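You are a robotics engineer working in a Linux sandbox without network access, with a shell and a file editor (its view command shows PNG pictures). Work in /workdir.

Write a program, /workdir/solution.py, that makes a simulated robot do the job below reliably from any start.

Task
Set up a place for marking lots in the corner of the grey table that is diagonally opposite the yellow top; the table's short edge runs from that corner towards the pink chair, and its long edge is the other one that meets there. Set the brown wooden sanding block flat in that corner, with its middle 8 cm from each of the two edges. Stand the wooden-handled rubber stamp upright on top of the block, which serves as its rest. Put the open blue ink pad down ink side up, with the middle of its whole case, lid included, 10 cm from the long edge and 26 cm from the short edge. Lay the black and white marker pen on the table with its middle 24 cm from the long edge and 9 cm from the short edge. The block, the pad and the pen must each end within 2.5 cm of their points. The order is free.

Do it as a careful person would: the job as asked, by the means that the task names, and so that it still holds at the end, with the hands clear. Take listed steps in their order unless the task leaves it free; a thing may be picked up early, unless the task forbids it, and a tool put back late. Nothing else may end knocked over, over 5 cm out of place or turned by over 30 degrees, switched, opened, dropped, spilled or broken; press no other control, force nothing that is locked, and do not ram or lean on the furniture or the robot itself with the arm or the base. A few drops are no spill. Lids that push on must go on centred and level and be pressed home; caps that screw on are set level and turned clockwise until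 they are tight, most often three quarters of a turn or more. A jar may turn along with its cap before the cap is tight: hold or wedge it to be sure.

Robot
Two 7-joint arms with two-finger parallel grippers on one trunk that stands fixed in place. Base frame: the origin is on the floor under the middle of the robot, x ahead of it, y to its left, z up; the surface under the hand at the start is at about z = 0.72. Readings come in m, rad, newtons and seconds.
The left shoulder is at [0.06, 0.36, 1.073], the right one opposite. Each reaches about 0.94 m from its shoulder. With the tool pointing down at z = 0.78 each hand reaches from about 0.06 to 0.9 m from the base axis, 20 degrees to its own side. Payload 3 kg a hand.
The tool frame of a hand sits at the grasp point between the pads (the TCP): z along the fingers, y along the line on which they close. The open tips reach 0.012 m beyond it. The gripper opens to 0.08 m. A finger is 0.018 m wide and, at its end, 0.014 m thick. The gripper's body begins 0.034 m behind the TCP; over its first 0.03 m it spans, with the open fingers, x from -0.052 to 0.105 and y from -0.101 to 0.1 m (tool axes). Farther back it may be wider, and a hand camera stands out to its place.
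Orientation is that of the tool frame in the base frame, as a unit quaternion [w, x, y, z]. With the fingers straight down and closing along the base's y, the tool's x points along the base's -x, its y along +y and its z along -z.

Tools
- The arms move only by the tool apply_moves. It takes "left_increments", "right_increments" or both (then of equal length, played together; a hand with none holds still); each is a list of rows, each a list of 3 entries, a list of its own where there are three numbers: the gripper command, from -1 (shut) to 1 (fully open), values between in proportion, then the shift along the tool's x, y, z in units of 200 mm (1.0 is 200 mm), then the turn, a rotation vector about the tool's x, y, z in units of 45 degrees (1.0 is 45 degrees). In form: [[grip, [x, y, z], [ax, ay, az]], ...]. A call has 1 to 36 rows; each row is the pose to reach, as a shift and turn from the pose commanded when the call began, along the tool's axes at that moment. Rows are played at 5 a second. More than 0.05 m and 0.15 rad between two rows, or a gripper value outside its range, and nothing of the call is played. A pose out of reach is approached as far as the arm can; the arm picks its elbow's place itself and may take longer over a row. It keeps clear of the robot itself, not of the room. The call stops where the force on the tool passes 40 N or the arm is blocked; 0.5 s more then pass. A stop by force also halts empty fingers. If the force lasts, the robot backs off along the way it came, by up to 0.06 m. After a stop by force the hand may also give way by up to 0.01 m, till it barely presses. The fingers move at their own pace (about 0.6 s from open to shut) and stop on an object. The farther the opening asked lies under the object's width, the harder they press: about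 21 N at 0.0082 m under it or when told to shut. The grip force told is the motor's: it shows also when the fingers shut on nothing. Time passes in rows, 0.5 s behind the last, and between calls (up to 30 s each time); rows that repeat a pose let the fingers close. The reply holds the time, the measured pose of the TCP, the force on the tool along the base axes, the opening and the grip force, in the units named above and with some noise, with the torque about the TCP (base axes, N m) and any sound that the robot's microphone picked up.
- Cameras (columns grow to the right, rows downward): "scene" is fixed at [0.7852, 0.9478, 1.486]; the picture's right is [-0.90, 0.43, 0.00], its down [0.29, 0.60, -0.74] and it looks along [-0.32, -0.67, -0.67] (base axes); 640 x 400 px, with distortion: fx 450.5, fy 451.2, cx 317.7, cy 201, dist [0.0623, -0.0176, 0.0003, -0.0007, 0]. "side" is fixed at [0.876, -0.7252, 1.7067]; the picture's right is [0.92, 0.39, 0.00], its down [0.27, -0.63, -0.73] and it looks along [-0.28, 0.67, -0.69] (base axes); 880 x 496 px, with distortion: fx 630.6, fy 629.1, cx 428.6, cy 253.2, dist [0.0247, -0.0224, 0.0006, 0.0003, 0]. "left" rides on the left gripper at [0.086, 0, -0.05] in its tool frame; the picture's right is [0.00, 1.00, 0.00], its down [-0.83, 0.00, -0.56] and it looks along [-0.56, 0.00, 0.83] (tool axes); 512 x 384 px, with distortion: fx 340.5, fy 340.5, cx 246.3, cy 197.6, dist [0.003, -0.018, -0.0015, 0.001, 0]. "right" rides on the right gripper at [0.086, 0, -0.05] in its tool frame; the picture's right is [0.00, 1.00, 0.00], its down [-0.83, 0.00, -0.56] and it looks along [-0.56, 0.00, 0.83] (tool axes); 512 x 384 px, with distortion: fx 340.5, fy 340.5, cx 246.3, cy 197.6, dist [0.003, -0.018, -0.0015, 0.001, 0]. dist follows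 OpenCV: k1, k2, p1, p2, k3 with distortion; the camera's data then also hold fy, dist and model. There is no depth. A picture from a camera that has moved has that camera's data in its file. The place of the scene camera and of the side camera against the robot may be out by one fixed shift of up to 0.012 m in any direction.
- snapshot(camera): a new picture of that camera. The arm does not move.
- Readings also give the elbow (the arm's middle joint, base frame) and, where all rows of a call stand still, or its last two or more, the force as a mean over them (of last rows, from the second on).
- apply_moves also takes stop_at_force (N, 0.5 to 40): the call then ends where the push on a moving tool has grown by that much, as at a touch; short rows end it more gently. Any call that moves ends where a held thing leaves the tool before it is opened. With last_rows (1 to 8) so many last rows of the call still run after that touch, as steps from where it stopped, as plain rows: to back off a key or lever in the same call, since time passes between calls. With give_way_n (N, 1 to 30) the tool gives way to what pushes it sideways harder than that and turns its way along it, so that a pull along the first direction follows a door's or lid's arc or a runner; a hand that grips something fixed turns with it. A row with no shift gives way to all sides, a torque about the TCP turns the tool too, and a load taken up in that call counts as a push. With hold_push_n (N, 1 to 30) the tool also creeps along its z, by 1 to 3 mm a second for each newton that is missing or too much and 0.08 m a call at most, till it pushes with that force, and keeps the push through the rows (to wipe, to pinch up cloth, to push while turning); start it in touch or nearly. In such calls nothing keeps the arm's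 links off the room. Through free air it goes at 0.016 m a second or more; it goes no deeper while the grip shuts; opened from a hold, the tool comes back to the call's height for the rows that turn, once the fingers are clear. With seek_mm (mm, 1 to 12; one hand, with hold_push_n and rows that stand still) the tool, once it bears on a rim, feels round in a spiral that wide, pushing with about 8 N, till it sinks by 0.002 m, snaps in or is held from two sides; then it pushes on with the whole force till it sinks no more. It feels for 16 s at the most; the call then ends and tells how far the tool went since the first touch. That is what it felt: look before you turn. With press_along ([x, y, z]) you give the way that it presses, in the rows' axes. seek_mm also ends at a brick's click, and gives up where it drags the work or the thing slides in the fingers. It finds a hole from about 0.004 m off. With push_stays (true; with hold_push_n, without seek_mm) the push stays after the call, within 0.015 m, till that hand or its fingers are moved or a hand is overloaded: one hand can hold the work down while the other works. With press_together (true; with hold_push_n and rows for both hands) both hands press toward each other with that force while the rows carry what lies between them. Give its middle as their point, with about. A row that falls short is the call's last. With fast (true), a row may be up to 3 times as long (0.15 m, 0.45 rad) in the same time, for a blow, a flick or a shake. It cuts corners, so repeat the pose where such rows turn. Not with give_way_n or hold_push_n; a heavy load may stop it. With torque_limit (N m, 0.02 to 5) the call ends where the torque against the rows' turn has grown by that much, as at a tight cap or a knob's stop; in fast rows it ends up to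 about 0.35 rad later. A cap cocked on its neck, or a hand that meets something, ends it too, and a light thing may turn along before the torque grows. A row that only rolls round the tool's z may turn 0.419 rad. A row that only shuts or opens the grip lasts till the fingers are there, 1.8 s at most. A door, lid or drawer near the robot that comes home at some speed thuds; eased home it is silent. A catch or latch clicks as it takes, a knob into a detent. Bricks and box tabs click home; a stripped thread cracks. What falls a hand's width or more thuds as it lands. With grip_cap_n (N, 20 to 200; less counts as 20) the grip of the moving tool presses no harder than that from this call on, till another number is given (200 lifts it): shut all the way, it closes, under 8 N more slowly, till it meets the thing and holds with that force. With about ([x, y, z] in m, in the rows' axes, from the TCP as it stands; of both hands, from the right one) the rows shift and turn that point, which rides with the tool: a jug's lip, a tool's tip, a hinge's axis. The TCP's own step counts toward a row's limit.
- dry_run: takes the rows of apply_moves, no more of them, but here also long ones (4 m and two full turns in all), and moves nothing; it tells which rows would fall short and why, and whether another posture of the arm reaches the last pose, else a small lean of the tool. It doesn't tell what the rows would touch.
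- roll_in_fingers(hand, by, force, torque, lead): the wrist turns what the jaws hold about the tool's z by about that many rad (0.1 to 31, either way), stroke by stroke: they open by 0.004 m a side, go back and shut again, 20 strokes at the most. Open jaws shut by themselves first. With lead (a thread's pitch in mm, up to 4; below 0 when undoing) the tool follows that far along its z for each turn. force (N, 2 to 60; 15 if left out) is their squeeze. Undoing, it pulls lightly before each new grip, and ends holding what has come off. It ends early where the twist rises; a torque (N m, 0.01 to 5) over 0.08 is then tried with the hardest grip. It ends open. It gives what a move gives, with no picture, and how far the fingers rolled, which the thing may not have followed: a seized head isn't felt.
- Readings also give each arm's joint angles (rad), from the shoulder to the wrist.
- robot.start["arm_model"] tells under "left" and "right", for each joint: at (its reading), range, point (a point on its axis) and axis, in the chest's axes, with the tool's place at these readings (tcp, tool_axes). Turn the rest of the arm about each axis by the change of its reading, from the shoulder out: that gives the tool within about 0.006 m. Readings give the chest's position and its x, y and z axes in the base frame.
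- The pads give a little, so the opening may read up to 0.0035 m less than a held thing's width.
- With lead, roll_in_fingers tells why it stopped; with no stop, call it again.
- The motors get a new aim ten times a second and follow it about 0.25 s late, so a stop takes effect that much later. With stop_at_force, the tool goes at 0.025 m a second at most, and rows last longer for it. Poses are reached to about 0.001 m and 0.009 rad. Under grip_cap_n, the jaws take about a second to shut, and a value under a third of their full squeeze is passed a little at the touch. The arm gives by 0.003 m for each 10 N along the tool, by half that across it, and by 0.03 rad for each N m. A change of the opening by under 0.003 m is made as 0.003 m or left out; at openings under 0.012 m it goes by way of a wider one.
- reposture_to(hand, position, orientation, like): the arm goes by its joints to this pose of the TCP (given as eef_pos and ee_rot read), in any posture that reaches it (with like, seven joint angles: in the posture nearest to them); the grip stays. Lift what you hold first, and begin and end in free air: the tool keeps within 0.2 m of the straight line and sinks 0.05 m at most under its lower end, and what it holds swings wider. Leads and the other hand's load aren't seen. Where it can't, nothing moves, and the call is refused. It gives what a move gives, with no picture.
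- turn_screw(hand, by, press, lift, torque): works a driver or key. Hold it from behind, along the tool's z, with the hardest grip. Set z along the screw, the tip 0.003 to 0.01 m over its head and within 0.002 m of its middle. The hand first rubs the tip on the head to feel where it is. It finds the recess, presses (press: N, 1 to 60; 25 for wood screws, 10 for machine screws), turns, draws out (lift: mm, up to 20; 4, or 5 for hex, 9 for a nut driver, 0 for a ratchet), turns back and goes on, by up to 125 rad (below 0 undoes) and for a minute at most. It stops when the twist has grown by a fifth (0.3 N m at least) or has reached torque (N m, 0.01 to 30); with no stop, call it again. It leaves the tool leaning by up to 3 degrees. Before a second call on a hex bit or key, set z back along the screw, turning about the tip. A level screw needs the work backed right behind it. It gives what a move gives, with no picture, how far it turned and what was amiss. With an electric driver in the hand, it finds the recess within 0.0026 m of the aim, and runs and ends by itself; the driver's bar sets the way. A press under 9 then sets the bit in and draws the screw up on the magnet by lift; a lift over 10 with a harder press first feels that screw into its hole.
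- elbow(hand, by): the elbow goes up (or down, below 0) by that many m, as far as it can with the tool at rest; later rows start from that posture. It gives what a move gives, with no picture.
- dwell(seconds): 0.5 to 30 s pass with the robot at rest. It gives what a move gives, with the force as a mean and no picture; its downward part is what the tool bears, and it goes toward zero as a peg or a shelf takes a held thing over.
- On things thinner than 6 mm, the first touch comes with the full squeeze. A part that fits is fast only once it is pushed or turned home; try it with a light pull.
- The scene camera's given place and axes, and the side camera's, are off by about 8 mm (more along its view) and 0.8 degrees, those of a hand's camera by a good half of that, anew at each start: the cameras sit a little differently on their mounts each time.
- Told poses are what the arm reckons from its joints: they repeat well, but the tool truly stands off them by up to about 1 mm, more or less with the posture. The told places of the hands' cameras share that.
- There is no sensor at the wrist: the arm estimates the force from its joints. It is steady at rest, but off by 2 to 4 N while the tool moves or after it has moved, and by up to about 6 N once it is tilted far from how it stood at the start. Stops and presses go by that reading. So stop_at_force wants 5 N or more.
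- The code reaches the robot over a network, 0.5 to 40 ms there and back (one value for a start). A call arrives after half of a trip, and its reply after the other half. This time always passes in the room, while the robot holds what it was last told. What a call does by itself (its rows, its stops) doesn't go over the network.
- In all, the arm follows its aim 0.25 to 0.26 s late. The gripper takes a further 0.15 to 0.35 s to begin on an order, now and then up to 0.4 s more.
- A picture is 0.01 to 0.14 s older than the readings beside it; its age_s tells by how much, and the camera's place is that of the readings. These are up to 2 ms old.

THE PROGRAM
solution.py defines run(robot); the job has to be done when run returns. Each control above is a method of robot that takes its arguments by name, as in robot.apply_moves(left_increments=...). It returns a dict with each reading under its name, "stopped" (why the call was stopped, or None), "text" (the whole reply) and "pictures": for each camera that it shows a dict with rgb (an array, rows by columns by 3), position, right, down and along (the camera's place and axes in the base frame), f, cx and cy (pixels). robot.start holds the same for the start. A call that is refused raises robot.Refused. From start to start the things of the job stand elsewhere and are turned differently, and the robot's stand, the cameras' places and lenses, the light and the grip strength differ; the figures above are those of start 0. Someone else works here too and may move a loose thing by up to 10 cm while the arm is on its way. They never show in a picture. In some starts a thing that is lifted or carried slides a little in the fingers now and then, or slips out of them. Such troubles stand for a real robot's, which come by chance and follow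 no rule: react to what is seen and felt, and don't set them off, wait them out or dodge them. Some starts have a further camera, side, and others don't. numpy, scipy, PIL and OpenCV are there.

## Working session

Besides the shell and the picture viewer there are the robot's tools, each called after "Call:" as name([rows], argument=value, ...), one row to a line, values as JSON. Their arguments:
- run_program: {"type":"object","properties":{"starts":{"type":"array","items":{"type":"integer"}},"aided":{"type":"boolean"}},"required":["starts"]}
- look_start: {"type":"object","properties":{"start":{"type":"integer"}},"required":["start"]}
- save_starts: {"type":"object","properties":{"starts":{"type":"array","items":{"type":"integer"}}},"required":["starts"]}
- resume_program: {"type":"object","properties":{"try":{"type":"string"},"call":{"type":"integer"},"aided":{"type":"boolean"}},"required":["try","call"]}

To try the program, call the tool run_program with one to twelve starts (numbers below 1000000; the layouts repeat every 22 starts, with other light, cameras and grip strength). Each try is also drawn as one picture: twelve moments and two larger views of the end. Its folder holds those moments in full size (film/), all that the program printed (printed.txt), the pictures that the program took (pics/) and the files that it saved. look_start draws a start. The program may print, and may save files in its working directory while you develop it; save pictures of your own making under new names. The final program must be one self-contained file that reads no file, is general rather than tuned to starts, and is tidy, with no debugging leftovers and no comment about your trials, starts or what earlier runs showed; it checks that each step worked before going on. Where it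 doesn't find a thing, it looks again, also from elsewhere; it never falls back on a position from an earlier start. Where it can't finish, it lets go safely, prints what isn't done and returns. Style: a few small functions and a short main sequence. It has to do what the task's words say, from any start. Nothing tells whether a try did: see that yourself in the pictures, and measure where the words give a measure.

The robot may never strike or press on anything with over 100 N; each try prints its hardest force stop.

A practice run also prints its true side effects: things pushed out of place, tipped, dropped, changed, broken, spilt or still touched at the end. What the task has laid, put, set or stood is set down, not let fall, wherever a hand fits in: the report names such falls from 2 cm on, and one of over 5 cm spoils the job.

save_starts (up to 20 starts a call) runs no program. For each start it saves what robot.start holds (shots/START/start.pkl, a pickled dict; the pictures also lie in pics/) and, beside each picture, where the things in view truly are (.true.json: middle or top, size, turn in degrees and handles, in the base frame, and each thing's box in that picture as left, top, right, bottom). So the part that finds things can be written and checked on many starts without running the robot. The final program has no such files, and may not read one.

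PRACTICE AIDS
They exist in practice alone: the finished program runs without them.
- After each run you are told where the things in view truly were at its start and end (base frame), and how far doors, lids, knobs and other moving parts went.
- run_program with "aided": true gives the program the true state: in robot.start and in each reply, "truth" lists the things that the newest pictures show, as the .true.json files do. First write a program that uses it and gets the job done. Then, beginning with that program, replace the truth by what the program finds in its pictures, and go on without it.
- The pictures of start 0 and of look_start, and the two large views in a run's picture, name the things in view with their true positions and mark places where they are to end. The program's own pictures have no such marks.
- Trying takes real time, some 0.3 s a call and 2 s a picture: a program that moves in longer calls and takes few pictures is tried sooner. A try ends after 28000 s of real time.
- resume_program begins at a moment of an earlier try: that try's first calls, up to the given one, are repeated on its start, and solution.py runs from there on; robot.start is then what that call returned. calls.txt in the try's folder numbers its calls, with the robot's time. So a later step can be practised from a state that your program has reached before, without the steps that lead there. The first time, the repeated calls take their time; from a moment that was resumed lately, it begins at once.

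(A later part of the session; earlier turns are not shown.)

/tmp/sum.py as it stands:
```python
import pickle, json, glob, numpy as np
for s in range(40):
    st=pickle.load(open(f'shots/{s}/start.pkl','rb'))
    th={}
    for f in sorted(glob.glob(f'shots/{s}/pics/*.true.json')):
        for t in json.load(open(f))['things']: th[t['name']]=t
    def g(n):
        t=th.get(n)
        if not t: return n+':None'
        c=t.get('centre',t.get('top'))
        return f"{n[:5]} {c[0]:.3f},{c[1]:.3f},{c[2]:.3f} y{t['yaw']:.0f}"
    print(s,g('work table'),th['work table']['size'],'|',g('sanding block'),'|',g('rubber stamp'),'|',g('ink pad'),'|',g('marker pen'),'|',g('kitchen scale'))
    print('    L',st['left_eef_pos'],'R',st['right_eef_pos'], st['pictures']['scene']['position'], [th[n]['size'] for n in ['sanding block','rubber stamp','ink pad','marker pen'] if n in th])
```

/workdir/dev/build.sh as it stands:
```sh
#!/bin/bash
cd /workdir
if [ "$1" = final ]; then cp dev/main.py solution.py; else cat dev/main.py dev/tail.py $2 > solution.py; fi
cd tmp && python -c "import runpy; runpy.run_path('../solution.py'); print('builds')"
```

Call:
run_program(starts=[44,45,46,47,48,49,50,52,54,55], aided=true)

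```text
start 44: the program ran to its end; ended at 338 s after 186 calls; force stops 0; side effects: none; picture: runs/023_start44/film.png
truly, at the start (base frame, m): sanding block middle [0.837, 0.437, 0.735], turned 170.0 degrees; work table top [0.967, 0.15, 0.72], turned 135.0 degrees; ink pad middle [0.684, 0.098, 0.728], turned 135.0 degrees; marker pen middle [0.503, -0.238, 0.729], turned 135.0 degrees; rubber stamp middle [0.66, -0.146, 0.759], turned -138.0 degrees; lot card middle [0.672, -0.297, 0.72], turned -135.0 degrees; red cord lock plunger middle [0.772, -0.333, 0.73], slid to -0.0 (shut 0.0, open 0.003); cord lock middle [0.778, -0.33, 0.73], turned -157.0 degrees; cord lock middle [0.753, -0.357, 0.73], turned -119.0 degrees; white cord lock plunger middle [0.75, -0.363, 0.73], slid to -0.0 (shut 0.0, open 0.003); red cord lock plunger middle [0.808, -0.325, 0.73], slid to -0.0 (shut 0.0, open 0.003); cord lock middle [0.815, -0.326, 0.73], turned 176.0 degrees; white cord lock plunger middle [0.794, -0.352, 0.73], slid to -0.0 (shut 0.0, open 0.003); cord lock middle [0.801, -0.351, 0.73], turned -176.0 degrees; cord lock middle [0.776, -0.371, 0.73], turned -83.0 degrees; kitchen scale tare button middle [0.735, 0.015, 0.739], slid to -0.0 (shut 0.0, open 0.002)
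truly, at the end (base frame, m): sanding block middle [0.394, -0.021, 0.735], turned 135.0 degrees; work table top [0.967, 0.15, 0.72], turned 135.0 degrees; ink pad middle [0.537, 0.093, 0.728], turned 135.0 degrees; marker pen middle [0.514, -0.125, 0.729], turned 135.0 degrees; rubber stamp middle [0.396, -0.023, 0.789], turned -45.0 degrees; cord lock middle [0.773, -0.423, 0.73], turned -36.0 degrees; green cord lock plunger middle [0.754, -0.4, 0.73], slid to -0.0 (shut 0.0, open 0.003); cord lock middle [0.751, -0.394, 0.73], turned -65.0 degrees; cord lock middle [0.809, -0.432, 0.73], turned -2.0 degrees; cord lock middle [0.788, -0.401, 0.73], turned -25.0 degrees; white cord lock plunger middle [0.75, -0.363, 0.73], slid to -0.0 (shut 0.0, open 0.003); green cord lock plunger middle [0.777, -0.379, 0.73], slid to -0.0 (shut 0.0, open 0.003); cord lock middle [0.753, -0.357, 0.73], turned -119.0 degrees; cord lock middle [0.776, -0.371, 0.73], turned -83.0 degrees; green cord lock plunger middle [0.8, -0.385, 0.73], slid to -0.0 (shut 0.0, open 0.003); sample dish middle [0.803, -0.378, 0.739], turned 135.0 degrees
truly, parts that move: red cord lock plunger slides from 0 (shut) to 3 (open) mm: -0 at the start, -0 to -0 on the way, -0 at the end; white cord lock plunger slides from 0 (shut) to 3 (open) mm: -0 at the start, -0 to -0 on the way, -0 at the end; kitchen scale tare button slides from 0 (shut) to 2 (open) mm: -0 at the start, -0 to -0 on the way, -0 at the end; green cord lock plunger slides from 0 (shut) to 3 (open) mm: -0 at the start, -0 to -0 on the way, -0 at the end
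Done: all four things are in their places.

start 45: the program ran to its end; ended at 291 s after 160 calls; force stops 0; side effects: none; picture: runs/023_start45/film.png
truly, at the start (base frame, m): sanding block middle [0.83, 0.315, 0.735], turned 170.0 degrees; work table top [0.967, 0.15, 0.72], turned 135.0 degrees; ink pad middle [0.651, 0.123, 0.728], turned 135.0 degrees; marker pen middle [0.527, -0.243, 0.729], turned 135.0 degrees; rubber stamp middle [0.732, -0.134, 0.759], turned 125.0 degrees; lot card middle [0.672, -0.297, 0.72], turned -135.0 degrees; red cord lock plunger middle [0.772, -0.333, 0.73], slid to -0.0 (shut 0.0, open 0.003); cord lock middle [0.778, -0.33, 0.73], turned -157.0 degrees; cord lock middle [0.753, -0.357, 0.73], turned -119.0 degrees; white cord lock plunger middle [0.75, -0.363, 0.73], slid to -0.0 (shut 0.0, open 0.003); red cord lock plunger middle [0.808, -0.325, 0.73], slid to -0.0 (shut 0.0, open 0.003); cord lock middle [0.815, -0.326, 0.73], turned 176.0 degrees; white cord lock plunger middle [0.794, -0.352, 0.73], slid to -0.0 (shut 0.0, open 0.003); cord lock middle [0.801, -0.351, 0.73], turned -176.0 degrees; cord lock middle [0.776, -0.371, 0.73], turned -83.0 degrees; kitchen scale tare button middle [0.735, 0.015, 0.739], slid to -0.0 (shut 0.0, open 0.002)
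truly, at the end (base frame, m): sanding block middle [0.389, -0.022, 0.735], turned 135.0 degrees; work table top [0.967, 0.15, 0.72], turned 135.0 degrees; ink pad middle [0.531, 0.092, 0.728], turned 136.0 degrees; marker pen middle [0.51, -0.125, 0.729], turned 135.0 degrees; rubber stamp middle [0.389, -0.022, 0.789], turned 135.0 degrees; cord lock middle [0.773, -0.423, 0.73], turned -36.0 degrees; green cord lock plunger middle [0.754, -0.4, 0.73], slid to -0.0 (shut 0.0, open 0.003); cord lock middle [0.751, -0.394, 0.73], turned -65.0 degrees; cord lock middle [0.809, -0.432, 0.73], turned -2.0 degrees; cord lock middle [0.788, -0.401, 0.73], turned -25.0 degrees; white cord lock plunger middle [0.75, -0.363, 0.73], slid to -0.0 (shut 0.0, open 0.003); green cord lock plunger middle [0.777, -0.379, 0.73], slid to -0.0 (shut 0.0, open 0.003); cord lock middle [0.753, -0.357, 0.73], turned -119.0 degrees; cord lock middle [0.776, -0.371, 0.73], turned -83.0 degrees; green cord lock plunger middle [0.8, -0.385, 0.73], slid to -0.0 (shut 0.0, open 0.003); sample dish middle [0.803, -0.378, 0.739], turned 135.0 degrees
truly, parts that move: red cord lock plunger slides from 0 (shut) to 3 (open) mm: -0 at the start, -0 to -0 on the way, -0 at the end; white cord lock plunger slides from 0 (shut) to 3 (open) mm: -0 at the start, -0 to -0 on the way, -0 at the end; kitchen scale tare button slides from 0 (shut) to 2 (open) mm: -0 at the start, -0 to -0 on the way, -0 at the end; green cord lock plunger slides from 0 (shut) to 3 (open) mm: -0 at the start, -0 to -0 on the way, -0 at the end
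Done: all four things are in their places.

start 46: the program ran to its end; ended at 302 s after 159 calls; force stops 0; side effects: none; picture: runs/023_start46/film.png
truly, at the start (base frame, m): sanding block middle [0.853, 0.378, 0.735], turned 170.0 degrees; work table top [0.932, 0.115, 0.72], turned 135.0 degrees; ink pad middle [0.651, 0.175, 0.728], turned 135.0 degrees; marker pen middle [0.718, -0.182, 0.729], turned 135.0 degrees; rubber stamp middle [0.58, -0.034, 0.759], turned -48.0 degrees; lot card middle [0.636, -0.332, 0.72], turned -135.0 degrees; kitchen scale tare button middle [0.699, -0.021, 0.739], slid to -0.0 (shut 0.0, open 0.002); red cord lock plunger middle [0.736, -0.368, 0.73], slid to -0.0 (shut 0.0, open 0.003); cord lock middle [0.743, -0.365, 0.73], turned -157.0 degrees; cord lock middle [0.718, -0.392, 0.73], turned -119.0 degrees; white cord lock plunger middle [0.714, -0.399, 0.73], slid to -0.0 (shut 0.0, open 0.003); red cord lock plunger middle [0.772, -0.361, 0.73], slid to -0.0 (shut 0.0, open 0.003); cord lock middle [0.78, -0.361, 0.73], turned 176.0 degrees; white cord lock plunger middle [0.758, -0.387, 0.73], slid to -0.0 (shut 0.0, open 0.003); kitchen scale middle [0.799, -0.042, 0.729], turned -135.0 degrees; cord lock middle [0.766, -0.387, 0.73], turned -176.0 degrees
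truly, at the end (base frame, m): sanding block middle [0.358, -0.06, 0.735], turned 135.0 degrees; work table top [0.932, 0.115, 0.72], turned 135.0 degrees; ink pad middle [0.498, 0.054, 0.728], turned 135.0 degrees; marker pen middle [0.477, -0.163, 0.729], turned 135.0 degrees; rubber stamp middle [0.359, -0.062, 0.789], turned -46.0 degrees; cord lock middle [0.737, -0.459, 0.73], turned -36.0 degrees; white cord lock plunger middle [0.743, -0.463, 0.73], slid to -0.0 (shut 0.0, open 0.003); green cord lock plunger middle [0.719, -0.436, 0.73], slid to -0.0 (shut 0.0, open 0.003); cord lock middle [0.715, -0.429, 0.73], turned -65.0 degrees; cord lock middle [0.773, -0.467, 0.73], turned -2.0 degrees; cord lock middle [0.753, -0.436, 0.73], turned -25.0 degrees; white cord lock plunger middle [0.714, -0.399, 0.73], slid to -0.0 (shut 0.0, open 0.003); white cord lock plunger middle [0.759, -0.44, 0.73], slid to -0.0 (shut 0.0, open 0.003); white cord lock plunger middle [0.781, -0.468, 0.73], slid to -0.0 (shut 0.0, open 0.003); green cord lock plunger middle [0.742, -0.414, 0.73], slid to -0.0 (shut 0.0, open 0.003); cord lock middle [0.718, -0.392, 0.73], turned -119.0 degrees
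truly, parts that move: kitchen scale tare button slides from 0 (shut) to 2 (open) mm: -0 at the start, -0 to -0 on the way, -0 at the end; red cord lock plunger slides from 0 (shut) to 3 (open) mm: -0 at the start, -0 to -0 on the way, -0 at the end; white cord lock plunger slides from 0 (shut) to 3 (open) mm: -0 at the start, -0 to -0 on the way, -0 at the end; green cord lock plunger slides from 0 (shut) to 3 (open) mm: -0 at the start, -0 to -0 on the way, -0 at the end
Done: all four things are in their places.

start 47: the program ran to its end; ended at 339 s after 184 calls; force stops 0; side effects: none; picture: runs/023_start47/film.png
truly, at the start (base frame, m): sanding block middle [0.798, 0.349, 0.735], turned 170.0 degrees; work table top [0.932, 0.115, 0.72], turned 135.0 degrees; ink pad middle [0.593, 0.039, 0.728], turned 135.0 degrees; marker pen middle [0.719, -0.187, 0.729], turned 135.0 degrees; rubber stamp middle [0.639, -0.185, 0.759], turned -54.0 degrees; lot card middle [0.636, -0.332, 0.72], turned -135.0 degrees; red cord lock plunger middle [0.736, -0.368, 0.73], slid to -0.0 (shut 0.0, open 0.003); cord lock middle [0.718, -0.392, 0.73], turned -119.0 degrees; white cord lock plunger middle [0.714, -0.399, 0.73], slid to -0.0 (shut 0.0, open 0.003); cord lock middle [0.743, -0.365, 0.73], turned -157.0 degrees; red cord lock plunger middle [0.772, -0.361, 0.73], slid to -0.0 (shut 0.0, open 0.003); cord lock middle [0.715, -0.429, 0.73], turned -65.0 degrees; cord lock middle [0.741, -0.407, 0.73], turned -83.0 degrees; white cord lock plunger middle [0.758, -0.387, 0.73], slid to -0.0 (shut 0.0, open 0.003); cord lock middle [0.78, -0.361, 0.73], turned 176.0 degrees; green cord lock plunger middle [0.742, -0.414, 0.73],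 slid to -0.0 (shut 0.0, open 0.003)
truly, at the end (base frame, m): sanding block middle [0.356, -0.056, 0.735], turned 135.0 degrees; work table top [0.932, 0.115, 0.72], turned 135.0 degrees; ink pad middle [0.497, 0.058, 0.728], turned 136.0 degrees; marker pen middle [0.474, -0.165, 0.729], turned 45.0 degrees; rubber stamp middle [0.356, -0.057, 0.789], turned -47.0 degrees; cord lock middle [0.737, -0.459, 0.73], turned -36.0 degrees; green cord lock plunger middle [0.719, -0.436, 0.73], slid to -0.0 (shut 0.0, open 0.003); cord lock middle [0.715, -0.429, 0.73], turned -65.0 degrees; cord lock middle [0.773, -0.467, 0.73], turned -2.0 degrees; cord lock middle [0.753, -0.436, 0.73], turned -25.0 degrees; white cord lock plunger middle [0.714, -0.399, 0.73], slid to -0.0 (shut 0.0, open 0.003); green cord lock plunger middle [0.742, -0.414, 0.73], slid to -0.0 (shut 0.0, open 0.003); cord lock middle [0.718, -0.392, 0.73], turned -119.0 degrees; cord lock middle [0.741, -0.407, 0.73], turned -83.0 degrees; green cord lock plunger middle [0.765, -0.42, 0.73], slid to -0.0 (shut 0.0, open 0.003); sample dish middle [0.767, -0.414, 0.739], turned 135.0 degrees
truly, parts that move: red cord lock plunger slides from 0 (shut) to 3 (open) mm: -0 at the start, -0 to -0 on the way, -0 at the end; white cord lock plunger slides from 0 (shut) to 3 (open) mm: -0 at the start, -0 to -0 on the way, -0 at the end; green cord lock plunger slides from 0 (shut) to 3 (open) mm: -0 at the start, -0 to -0 on the way, -0 at the end; kitchen scale tare button slides from 0 (shut) to 2 (open) mm: -0 at the start, -0 to -0 on the way, -0 at the end
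Done: all four things are in their places.

start 48: the program ran to its end; ended at 342 s after 191 calls; force stops 0; side effects: none; picture: runs/023_start48/film.png
truly, at the start (base frame, m): sanding block middle [0.735, 0.264, 0.735], turned 170.0 degrees; work table top [0.932, 0.115, 0.72], turned 135.0 degrees; ink pad middle [0.573, 0.146, 0.728], turned 135.0 degrees; marker pen middle [0.682, -0.17, 0.729], turned 135.0 degrees; rubber stamp middle [0.533, -0.269, 0.759], turned -92.0 degrees; lot card middle [0.636, -0.332, 0.72], turned -135.0 degrees; kitchen scale tare button middle [0.699, -0.021, 0.739], slid to -0.0 (shut 0.0, open 0.002); red cord lock plunger middle [0.736, -0.368, 0.73], slid to -0.0 (shut 0.0, open 0.003); cord lock middle [0.743, -0.365, 0.73], turned -157.0 degrees; red cord lock plunger middle [0.772, -0.361, 0.73], slid to -0.0 (shut 0.0, open 0.003); cord lock middle [0.718, -0.392, 0.73], turned -119.0 degrees; cord lock middle [0.78, -0.361, 0.73], turned 176.0 degrees; white cord lock plunger middle [0.714, -0.399, 0.73], slid to -0.0 (shut 0.0, open 0.003); kitchen scale middle [0.799, -0.042, 0.729], turned -135.0 degrees; white cord lock plunger middle [0.758, -0.387, 0.73], slid to -0.0 (shut 0.0, open 0.003); cord lock middle [0.766, -0.387, 0.73], turned -176.0 degrees
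truly, at the end (base frame, m): sanding block middle [0.356, -0.053, 0.735], turned 134.0 degrees; work table top [0.932, 0.115, 0.72], turned 135.0 degrees; ink pad middle [0.5, 0.059, 0.728], turned 135.0 degrees; marker pen middle [0.478, -0.158, 0.729], turned 135.0 degrees; rubber stamp middle [0.358, -0.052, 0.789], turned -47.0 degrees; cord lock middle [0.737, -0.459, 0.73], turned -36.0 degrees; white cord lock plunger middle [0.743, -0.463, 0.73], slid to -0.0 (shut 0.0, open 0.003); green cord lock plunger middle [0.719, -0.436, 0.73], slid to -0.0 (shut 0.0, open 0.003); cord lock middle [0.715, -0.429, 0.73], turned -65.0 degrees; cord lock middle [0.773, -0.467, 0.73], turned -2.0 degrees; cord lock middle [0.753, -0.436, 0.73], turned -25.0 degrees; white cord lock plunger middle [0.714, -0.399, 0.73], slid to -0.0 (shut 0.0, open 0.003); white cord lock plunger middle [0.759, -0.44, 0.73], slid to -0.0 (shut 0.0, open 0.003); white cord lock plunger middle [0.781, -0.468, 0.73], slid to -0.0 (shut 0.0, open 0.003); green cord lock plunger middle [0.742, -0.414, 0.73], slid to -0.0 (shut 0.0, open 0.003); cord lock middle [0.718, -0.392, 0.73], turned -119.0 degrees
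truly, parts that move: kitchen scale tare button slides from 0 (shut) to 2 (open) mm: -0 at the start, -0 to -0 on the way, -0 at the end; red cord lock plunger slides from 0 (shut) to 3 (open) mm: -0 at the start, -0 to -0 on the way, -0 at the end; white cord lock plunger slides from 0 (shut) to 3 (open) mm: -0 at the start, -0 to -0 on the way, -0 at the end; green cord lock plunger slides from 0 (shut) to 3 (open) mm: -0 at the start, -0 to -0 on the way, -0 at the end
Done: all four things are in their places.

start 49: the program ran to its end; ended at 401 s after 218 calls; force stops 0; side effects: none; picture: runs/023_start49/film.png
truly, at the start (base frame, m): sanding block middle [0.95, 0.361, 0.735], turned 170.0 degrees; work table top [0.967, 0.08, 0.72], turned 135.0 degrees; ink pad middle [0.55, 0.112, 0.728], turned 135.0 degrees; marker pen middle [0.664, -0.193, 0.729], turned 135.0 degrees; rubber stamp middle [0.598, -0.34, 0.759], turned -108.0 degrees; lot card middle [0.672, -0.368, 0.72], turned -135.0 degrees; red cord lock plunger middle [0.772, -0.404, 0.73], slid to -0.0 (shut 0.0, open 0.003); cord lock middle [0.753, -0.428, 0.73], turned -119.0 degrees; white cord lock plunger middle [0.75, -0.434, 0.73], slid to -0.0 (shut 0.0, open 0.003); cord lock middle [0.778, -0.401, 0.73], turned -157.0 degrees; red cord lock plunger middle [0.808, -0.396, 0.73], slid to -0.0 (shut 0.0, open 0.003); cord lock middle [0.751, -0.464, 0.73], turned -65.0 degrees; cord lock middle [0.776, -0.442, 0.73], turned -83.0 degrees; white cord lock plunger middle [0.794, -0.423, 0.73], slid to -0.0 (shut 0.0, open 0.003); cord lock middle [0.815, -0.396, 0.73], turned 176.0 degrees; green cord lock plunger middle [0.777, -0.449, 0.73], slid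 to -0.0 (shut 0.0, open 0.003)
truly, at the end (base frame, m): sanding block middle [0.393, -0.09, 0.735], turned 135.0 degrees; work table top [0.967, 0.08, 0.72], turned 135.0 degrees; ink pad middle [0.534, 0.023, 0.728], turned 135.0 degrees; marker pen middle [0.513, -0.194, 0.729], turned 135.0 degrees; rubber stamp middle [0.394, -0.091, 0.789], turned -36.0 degrees; cord lock middle [0.751, -0.464, 0.73], turned -65.0 degrees; cord lock middle [0.773, -0.494, 0.73], turned -36.0 degrees; white cord lock plunger middle [0.75, -0.434, 0.73], slid to -0.0 (shut 0.0, open 0.003); cord lock middle [0.753, -0.428, 0.73], turned -119.0 degrees; cord lock middle [0.788, -0.472, 0.73], turned -25.0 degrees; green cord lock plunger middle [0.777, -0.449, 0.73], slid to -0.0 (shut 0.0, open 0.003); cord lock middle [0.809, -0.503, 0.73], turned -2.0 degrees; cord lock middle [0.776, -0.442, 0.73], turned -83.0 degrees; lot card middle [0.672, -0.368, 0.72], turned -135.0 degrees; green cord lock plunger middle [0.8, -0.456, 0.73], slid to -0.0 (shut 0.0, open 0.003); sample dish middle [0.803, -0.449, 0.739], turned 135.0 degrees
truly, parts that move: red cord lock plunger slides from 0 (shut) to 3 (open) mm: -0 at the start, -0 to -0 on the way, -0 at the end; white cord lock plunger slides from 0 (shut) to 3 (open) mm: -0 at the start, -0 to -0 on the way, -0 at the end; green cord lock plunger slides from 0 (shut) to 3 (open) mm: -0 at the start, -0 to -0 on the way, -0 at the end; kitchen scale tare button slides from 0 (shut) to 2 (open) mm: -0 at the start, -0 to -0 on the way, -0 at the end
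Done: all four things are in their places.

start 50: the program ran to its end; ended at 296 s after 160 calls; force stops 0; side effects: none; picture: runs/023_start50/film.png
truly, at the start (base frame, m): sanding block middle [0.749, 0.271, 0.735], turned 170.0 degrees; work table top [0.896, 0.08, 0.72], turned 135.0 degrees; ink pad middle [0.653, 0.09, 0.728], turned 135.0 degrees; marker pen middle [0.672, -0.247, 0.729], turned 135.0 degrees; rubber stamp middle [0.488, -0.318, 0.759], turned 124.0 degrees; lot card middle [0.601, -0.368, 0.72], turned -135.0 degrees; cord lock middle [0.682, -0.428, 0.73], turned -119.0 degrees; white cord lock plunger middle [0.679, -0.434, 0.73], slid to -0.0 (shut 0.0, open 0.003); red cord lock plunger middle [0.701, -0.404, 0.73], slid to -0.0 (shut 0.0, open 0.003); cord lock middle [0.708, -0.401, 0.73], turned -157.0 degrees; cord lock middle [0.68, -0.464, 0.73], turned -65.0 degrees; cord lock middle [0.706, -0.442, 0.73], turned -83.0 degrees; green cord lock plunger middle [0.683, -0.471, 0.73], slid to -0.0 (shut 0.0, open 0.003); white cord lock plunger middle [0.723, -0.423, 0.73], slid to -0.0 (shut 0.0, open 0.003); green cord lock plunger middle [0.707, -0.449, 0.73], slid to -0.0 (shut 0.0, open 0.003); red cord lock plunger middle [0.737, -0.396, 0.73], slid to -0.0 (shut 0.0, open 0.003)
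truly, at the end (base frame, m): sanding block middle [0.325, -0.093, 0.735], turned 135.0 degrees; work table top [0.896, 0.08, 0.72], turned 135.0 degrees; ink pad middle [0.466, 0.021, 0.728], turned 135.0 degrees; marker pen middle [0.443, -0.197, 0.729], turned 135.0 degrees; rubber stamp middle [0.327, -0.096, 0.789], turned 131.0 degrees; cord lock middle [0.702, -0.494, 0.73], turned -36.0 degrees; green cord lock plunger middle [0.683, -0.471, 0.73], slid to -0.0 (shut 0.0, open 0.003); white cord lock plunger middle [0.708, -0.498, 0.73], slid to -0.0 (shut 0.0, open 0.003); cord lock middle [0.68, -0.464, 0.73], turned -65.0 degrees; cord lock middle [0.738, -0.503, 0.73], turned -2.0 degrees; cord lock middle [0.717, -0.472, 0.73], turned -25.0 degrees; white cord lock plunger middle [0.679, -0.434, 0.73], slid to -0.0 (shut 0.0, open 0.003); white cord lock plunger middle [0.724, -0.475, 0.73], slid to -0.0 (shut 0.0, open 0.003); green cord lock plunger middle [0.707, -0.449, 0.73], slid to -0.0 (shut 0.0, open 0.003); cord lock middle [0.682, -0.428, 0.73], turned -119.0 degrees; cord lock middle [0.706, -0.442, 0.73], turned -83.0 degrees
truly, parts that move: white cord lock plunger slides from 0 (shut) to 3 (open) mm: -0 at the start, -0 to -0 on the way, -0 at the end; red cord lock plunger slides from 0 (shut) to 3 (open) mm: -0 at the start, -0 to -0 on the way, -0 at the end; green cord lock plunger slides from 0 (shut) to 3 (open) mm: -0 at the start, -0 to -0 on the way, -0 at the end; kitchen scale tare button slides from 0 (shut) to 2 (open) mm: -0 at the start, -0 to -0 on the way, -0 at the end
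Done: all four things are in their places.

start 52: the program ran to its end; ended at 342 s after 186 calls; force stops 0; side effects: none; picture: runs/023_start52/film.png
truly, at the start (base frame, m): sanding block middle [0.909, 0.329, 0.735], turned 170.0 degrees; work table top [1.002, 0.115, 0.72], turned 135.0 degrees; ink pad middle [0.744, 0.279, 0.728], turned 135.0 degrees; marker pen middle [0.702, -0.193, 0.729], turned 135.0 degrees; rubber stamp middle [0.662, -0.017, 0.759], turned -93.0 degrees; lot card middle [0.707, -0.332, 0.72], turned -135.0 degrees; kitchen scale tare button middle [0.77, -0.021, 0.739], slid to -0.0 (shut 0.0, open 0.002); red cord lock plunger middle [0.807, -0.368, 0.73], slid to -0.0 (shut 0.0, open 0.003); cord lock middle [0.814, -0.365, 0.73], turned -157.0 degrees; cord lock middle [0.788, -0.392, 0.73], turned -119.0 degrees; white cord lock plunger middle [0.785, -0.399, 0.73], slid to -0.0 (shut 0.0, open 0.003); red cord lock plunger middle [0.843, -0.361, 0.73], slid to -0.0 (shut 0.0, open 0.003); cord lock middle [0.85, -0.361, 0.73], turned 176.0 degrees; white cord lock plunger middle [0.829, -0.387, 0.73], slid to -0.0 (shut 0.0, open 0.003); cord lock middle [0.812, -0.407, 0.73], turned -83.0 degrees; cord lock middle [0.786, -0.429, 0.73], turned -65.0 degrees
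truly, at the end (base frame, m): sanding block middle [0.429, -0.056, 0.735], turned 136.0 degrees; work table top [1.002, 0.115, 0.72], turned 135.0 degrees; ink pad middle [0.568, 0.059, 0.728], turned 135.0 degrees; marker pen middle [0.546, -0.16, 0.729], turned 135.0 degrees; rubber stamp middle [0.428, -0.056, 0.789], turned -43.0 degrees; green cord lock plunger middle [0.789, -0.436, 0.73], slid to -0.0 (shut 0.0, open 0.003); cord lock middle [0.786, -0.429, 0.73], turned -65.0 degrees; cord lock middle [0.808, -0.459, 0.73], turned -36.0 degrees; white cord lock plunger middle [0.814, -0.463, 0.73], slid to -0.0 (shut 0.0, open 0.003); white cord lock plunger middle [0.785, -0.399, 0.73], slid to -0.0 (shut 0.0, open 0.003); cord lock middle [0.788, -0.392, 0.73], turned -119.0 degrees; cord lock middle [0.823, -0.436, 0.73], turned -25.0 degrees; cord lock middle [0.844, -0.467, 0.73], turned -2.0 degrees; green cord lock plunger middle [0.813, -0.414, 0.73], slid to -0.0 (shut 0.0, open 0.003); white cord lock plunger middle [0.83, -0.44, 0.73], slid to -0.0 (shut 0.0, open 0.003); cord lock middle [0.812, -0.407, 0.73], turned -83.0 degrees
truly, parts that move: kitchen scale tare button slides from 0 (shut) to 2 (open) mm: -0 at the start, -0 to -0 on the way, -0 at the end; red cord lock plunger slides from 0 (shut) to 3 (open) mm: -0 at the start, -0 to -0 on the way, -0 at the end; white cord lock plunger slides from 0 (shut) to 3 (open) mm: -0 at the start, -0 to -0 on the way, -0 at the end; green cord lock plunger slides from 0 (shut) to 3 (open) mm: -0 at the start, -0 to -0 on the way, -0 at the end
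Done: all four things are in their places.

start 54: the program ran to its end; ended at 357 s after 186 calls; force stops 0; side effects: none; picture: runs/023_start54/film.png
truly, at the start (base frame, m): sanding block middle [0.927, 0.361, 0.735], turned 170.0 degrees; work table top [0.932, 0.115, 0.72], turned 135.0 degrees; ink pad middle [0.601, 0.166, 0.728], turned 135.0 degrees; marker pen middle [0.612, -0.07, 0.729], turned 135.0 degrees; rubber stamp middle [0.61, -0.216, 0.759], turned -42.0 degrees; lot card middle [0.636, -0.332, 0.72], turned -135.0 degrees; red cord lock plunger middle [0.736, -0.368, 0.73], slid to -0.0 (shut 0.0, open 0.003); cord lock middle [0.743, -0.365, 0.73], turned -157.0 degrees; cord lock middle [0.718, -0.392, 0.73], turned -119.0 degrees; white cord lock plunger middle [0.714, -0.399, 0.73], slid to -0.0 (shut 0.0, open 0.003); red cord lock plunger middle [0.772, -0.361, 0.73], slid to -0.0 (shut 0.0, open 0.003); white cord lock plunger middle [0.758, -0.387, 0.73], slid to -0.0 (shut 0.0, open 0.003); cord lock middle [0.741, -0.407, 0.73], turned -83.0 degrees; cord lock middle [0.78, -0.361, 0.73], turned 176.0 degrees; cord lock middle [0.715, -0.429, 0.73], turned -65.0 degrees; cord lock middle [0.766, -0.387, 0.73], turned -176.0 degrees
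truly, at the end (base frame, m): sanding block middle [0.359, -0.053, 0.735], turned -135.0 degrees; work table top [0.932, 0.115, 0.72], turned 135.0 degrees; ink pad middle [0.501, 0.061, 0.728], turned 134.0 degrees; marker pen middle [0.478, -0.156, 0.729], turned 135.0 degrees; rubber stamp middle [0.361, -0.047, 0.789], turned 48.0 degrees; cord lock middle [0.737, -0.459, 0.73], turned -36.0 degrees; white cord lock plunger middle [0.743, -0.463, 0.73], slid to -0.0 (shut 0.0, open 0.003); green cord lock plunger middle [0.719, -0.436, 0.73], slid to -0.0 (shut 0.0, open 0.003); cord lock middle [0.715, -0.429, 0.73], turned -65.0 degrees; cord lock middle [0.773, -0.467, 0.73], turned -2.0 degrees; cord lock middle [0.753, -0.436, 0.73], turned -25.0 degrees; white cord lock plunger middle [0.714, -0.399, 0.73], slid to -0.0 (shut 0.0, open 0.003); green cord lock plunger middle [0.742, -0.414, 0.73], slid to -0.0 (shut 0.0, open 0.003); cord lock middle [0.718, -0.392, 0.73], turned -119.0 degrees; cord lock middle [0.741, -0.407, 0.73], turned -83.0 degrees; green cord lock plunger middle [0.765, -0.42, 0.73], slid to -0.0 (shut 0.0, open 0.003)
truly, parts that move: red cord lock plunger slides from 0 (shut) to 3 (open) mm: -0 at the start, -0 to -0 on the way, -0 at the end; white cord lock plunger slides from 0 (shut) to 3 (open) mm: -0 at the start, -0 to -0 on the way, -0 at the end; green cord lock plunger slides from 0 (shut) to 3 (open) mm: -0 at the start, -0 to -0 on the way, -0 at the end; kitchen scale tare button slides from 0 (shut) to 2 (open) mm: -0 at the start, -0 to -0 on the way, -0 at the end
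Done: all four things are in their places.

start 55: the program ran to its end; ended at 345 s after 187 calls; force stops 0; side effects: none; picture: runs/023_start55/film.png
truly, at the start (base frame, m): sanding block middle [0.885, 0.225, 0.735], turned 170.0 degrees; work table top [0.967, 0.15, 0.72], turned 135.0 degrees; ink pad middle [0.608, 0.157, 0.728], turned 135.0 degrees; marker pen middle [0.707, -0.218, 0.729], turned 135.0 degrees; rubber stamp middle [0.616, -0.035, 0.759], turned -107.0 degrees; lot card middle [0.672, -0.297, 0.72], turned -135.0 degrees; kitchen scale tare button middle [0.735, 0.015, 0.739], slid to -0.0 (shut 0.0, open 0.002); red cord lock plunger middle [0.772, -0.333, 0.73], slid to -0.0 (shut 0.0, open 0.003); cord lock middle [0.778, -0.33, 0.73], turned -157.0 degrees; cord lock middle [0.753, -0.357, 0.73], turned -119.0 degrees; white cord lock plunger middle [0.75, -0.363, 0.73], slid to -0.0 (shut 0.0, open 0.003); red cord lock plunger middle [0.808, -0.325, 0.73], slid to -0.0 (shut 0.0, open 0.003); cord lock middle [0.815, -0.326, 0.73], turned 176.0 degrees; white cord lock plunger middle [0.794, -0.352, 0.73], slid to -0.0 (shut 0.0, open 0.003); kitchen scale middle [0.834, -0.007, 0.729], turned -135.0 degrees; cord lock middle [0.776, -0.371, 0.73], turned -83.0 degrees
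truly, at the end (base frame, m): sanding block middle [0.392, -0.019, 0.735], turned 136.0 degrees; work table top [0.967, 0.15, 0.72], turned 135.0 degrees; ink pad middle [0.533, 0.096, 0.728], turned 135.0 degrees; marker pen middle [0.51, -0.121, 0.729], turned 135.0 degrees; rubber stamp middle [0.389, -0.019, 0.789], turned -44.0 degrees; cord lock middle [0.773, -0.423, 0.73], turned -36.0 degrees; green cord lock plunger middle [0.754, -0.4, 0.73], slid to -0.0 (shut 0.0, open 0.003); cord lock middle [0.751, -0.394, 0.73], turned -65.0 degrees; cord lock middle [0.809, -0.432, 0.73], turned -2.0 degrees; cord lock middle [0.788, -0.401, 0.73], turned -25.0 degrees; white cord lock plunger middle [0.75, -0.363, 0.73], slid to -0.0 (shut 0.0, open 0.003); green cord lock plunger middle [0.777, -0.379, 0.73], slid to -0.0 (shut 0.0, open 0.003); cord lock middle [0.753, -0.357, 0.73], turned -119.0 degrees; cord lock middle [0.776, -0.371, 0.73], turned -83.0 degrees; green cord lock plunger middle [0.8, -0.385, 0.73], slid to -0.0 (shut 0.0, open 0.003); sample dish middle [0.803, -0.378, 0.739], turned 135.0 degrees
truly, parts that move: kitchen scale tare button slides from 0 (shut) to 2 (open) mm: -0 at the start, -0 to -0 on the way, -0 at the end; red cord lock plunger slides from 0 (shut) to 3 (open) mm: -0 at the start, -0 to -0 on the way, -0 at the end; white cord lock plunger slides from 0 (shut) to 3 (open) mm: -0 at the start, -0 to -0 on the way, -0 at the end; green cord lock plunger slides from 0 (shut) to 3 (open) mm: -0 at the start, -0 to -0 on the way, -0 at the end
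Done: all four things are in their places.
```

```bash
cd /workdir && python dev/sum.py 023; ls runs/023_start44
```

```text
023_start44 T6 pen(r) block(l) !!moved block(l t-20) pad(l) stamp(r) | [] {pen: 1, block: 3, pad: 7, stamp: 1}
023_start45 T2 pen(r) block(l) pad(l) stamp(r) | [] {pen: 3, block: 4, pad: 2, stamp: 2}
023_start46 T2 pen(r) block(l t-12) pad(l) stamp(r) | [] {pen: 2, block: 5, pad: 4, stamp: 1}
023_start47 T2 pen(r) block(l) !!moved block(l) pad(l) stamp(r) | [] {pen: 5, block: 3, pad: 1, stamp: 2}
023_start48 T4 pen(r) block(l) early21 pad(l) !!slip pad(l) stamp(r) | [] {pen: 1, block: 3, pad: 2, stamp: 3}
023_start49 T4 pen(r) block(l t-20) pad(l) !!moved pad(l) !!slip pad(l) stamp(r) | [] {pen: 1, block: 3, pad: 2, stamp: 1}
023_start50 T6 pen(r) block(l) pad(l) stamp(r) | [] {pen: 0, block: 4, pad: 3, stamp: 2}
023_start52 T4 pen(r) !!moved pen(r) block(l t-12) pad(l) stamp(r) | [] {pen: 5, block: 2, pad: 3, stamp: 1}
023_start54 T6 pen(r) !!moved pen(l) block(l t-20) pad(l) stamp(r) | [] {pen: 8, block: 3, pad: 10, stamp: 2}
023_start55 T4 pen(r) !!moved pen(r) block(l t-20) pad(l) stamp(r) | [] {pen: 4, block: 2, pad: 1, stamp: 5}
S block 58 score [0.77 0.88 0.96] min@ 023_start44 max@ 023_start48 err [3.  8.5] 023_start54
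S block margin 25 score [0.42 0.52 0.61] min@ 023_start47 max@ 023_start50 err [0. 0.] 023_start44
S knob 10 score [0.55 0.6  0.69] min@ 023_start55 max@ 023_start44 err [1.9 4.9] 023_start55
S pad 58 score [0.6  0.67 0.72] min@ 023_start54 max@ 023_start47 err [3.  6.4] 023_start50
S pad margin 4 score [0.42 0.44 0.45] min@ 023_start52 max@ 023_start52 err [0. 0.] 023_start52
S pen 58 score [0.84 0.94 0.99] min@ 023_start47 max@ 023_start45 err [2.3 5.1] 023_start54
S pen margin 30 score [0.31 0.49 0.55] min@ 023_start46 max@ 023_start55 err [0. 0.] 023_start44
S stamp 48 score [0.52 0.6  0.68] min@ 023_start47 max@ 023_start46 err [2.2 5.4] 023_start54
S stamp WRONG 10 score [0.17 0.18 0.19] min@ 023_start44 max@ 023_start45 err [869.4 904.3] 023_start50
S stamp margin 29 score [0.25 0.37 0.46] min@ 023_start45 max@ 023_start45 err [0. 0.] 023_start45
T block 32 score [0.64 0.94 1.  ] min@ 023_start44 max@ 023_start47 err [1.7 3.9] 023_start46
T block absent 2 score [0.04 0.06 0.08] min@ 023_start44 max@ 023_start47 err [49.  56.7] 023_start44
T pad 38 score [0.66 0.78 0.9 ] min@ 023_start44 max@ 023_start47 err [0.9 3.4] 023_start50
T pad absent 1 score [0.14 0.14 0.14] min@ 023_start49 max@ 023_start49 err [50.9 50.9] 023_start49
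T pen 36 score [0.72 0.92 0.98] min@ 023_start47 max@ 023_start44 err [2.2 3.6] 023_start47
T pen absent 3 score [0.07 0.09 0.12] min@ 023_start52 max@ 023_start55 err [80.7 87.2] 023_start54
T stamp 30 score [0.58 0.74 0.81] min@ 023_start44 max@ 023_start48 err [1.6 3.6] 023_start45
calls.txt
film
film.png
log.txt
pics
printed.txt
shots.pkl
solution.py
```

```bash
cd /workdir && dev/build.sh final && cmp solution.py dev/main.py && grep -n "truth\|open(\|pickle" solution.py; wc -l solution.py; cp dev/main.py dev/main_v3.py
```

```text
builds
701 solution.py
```

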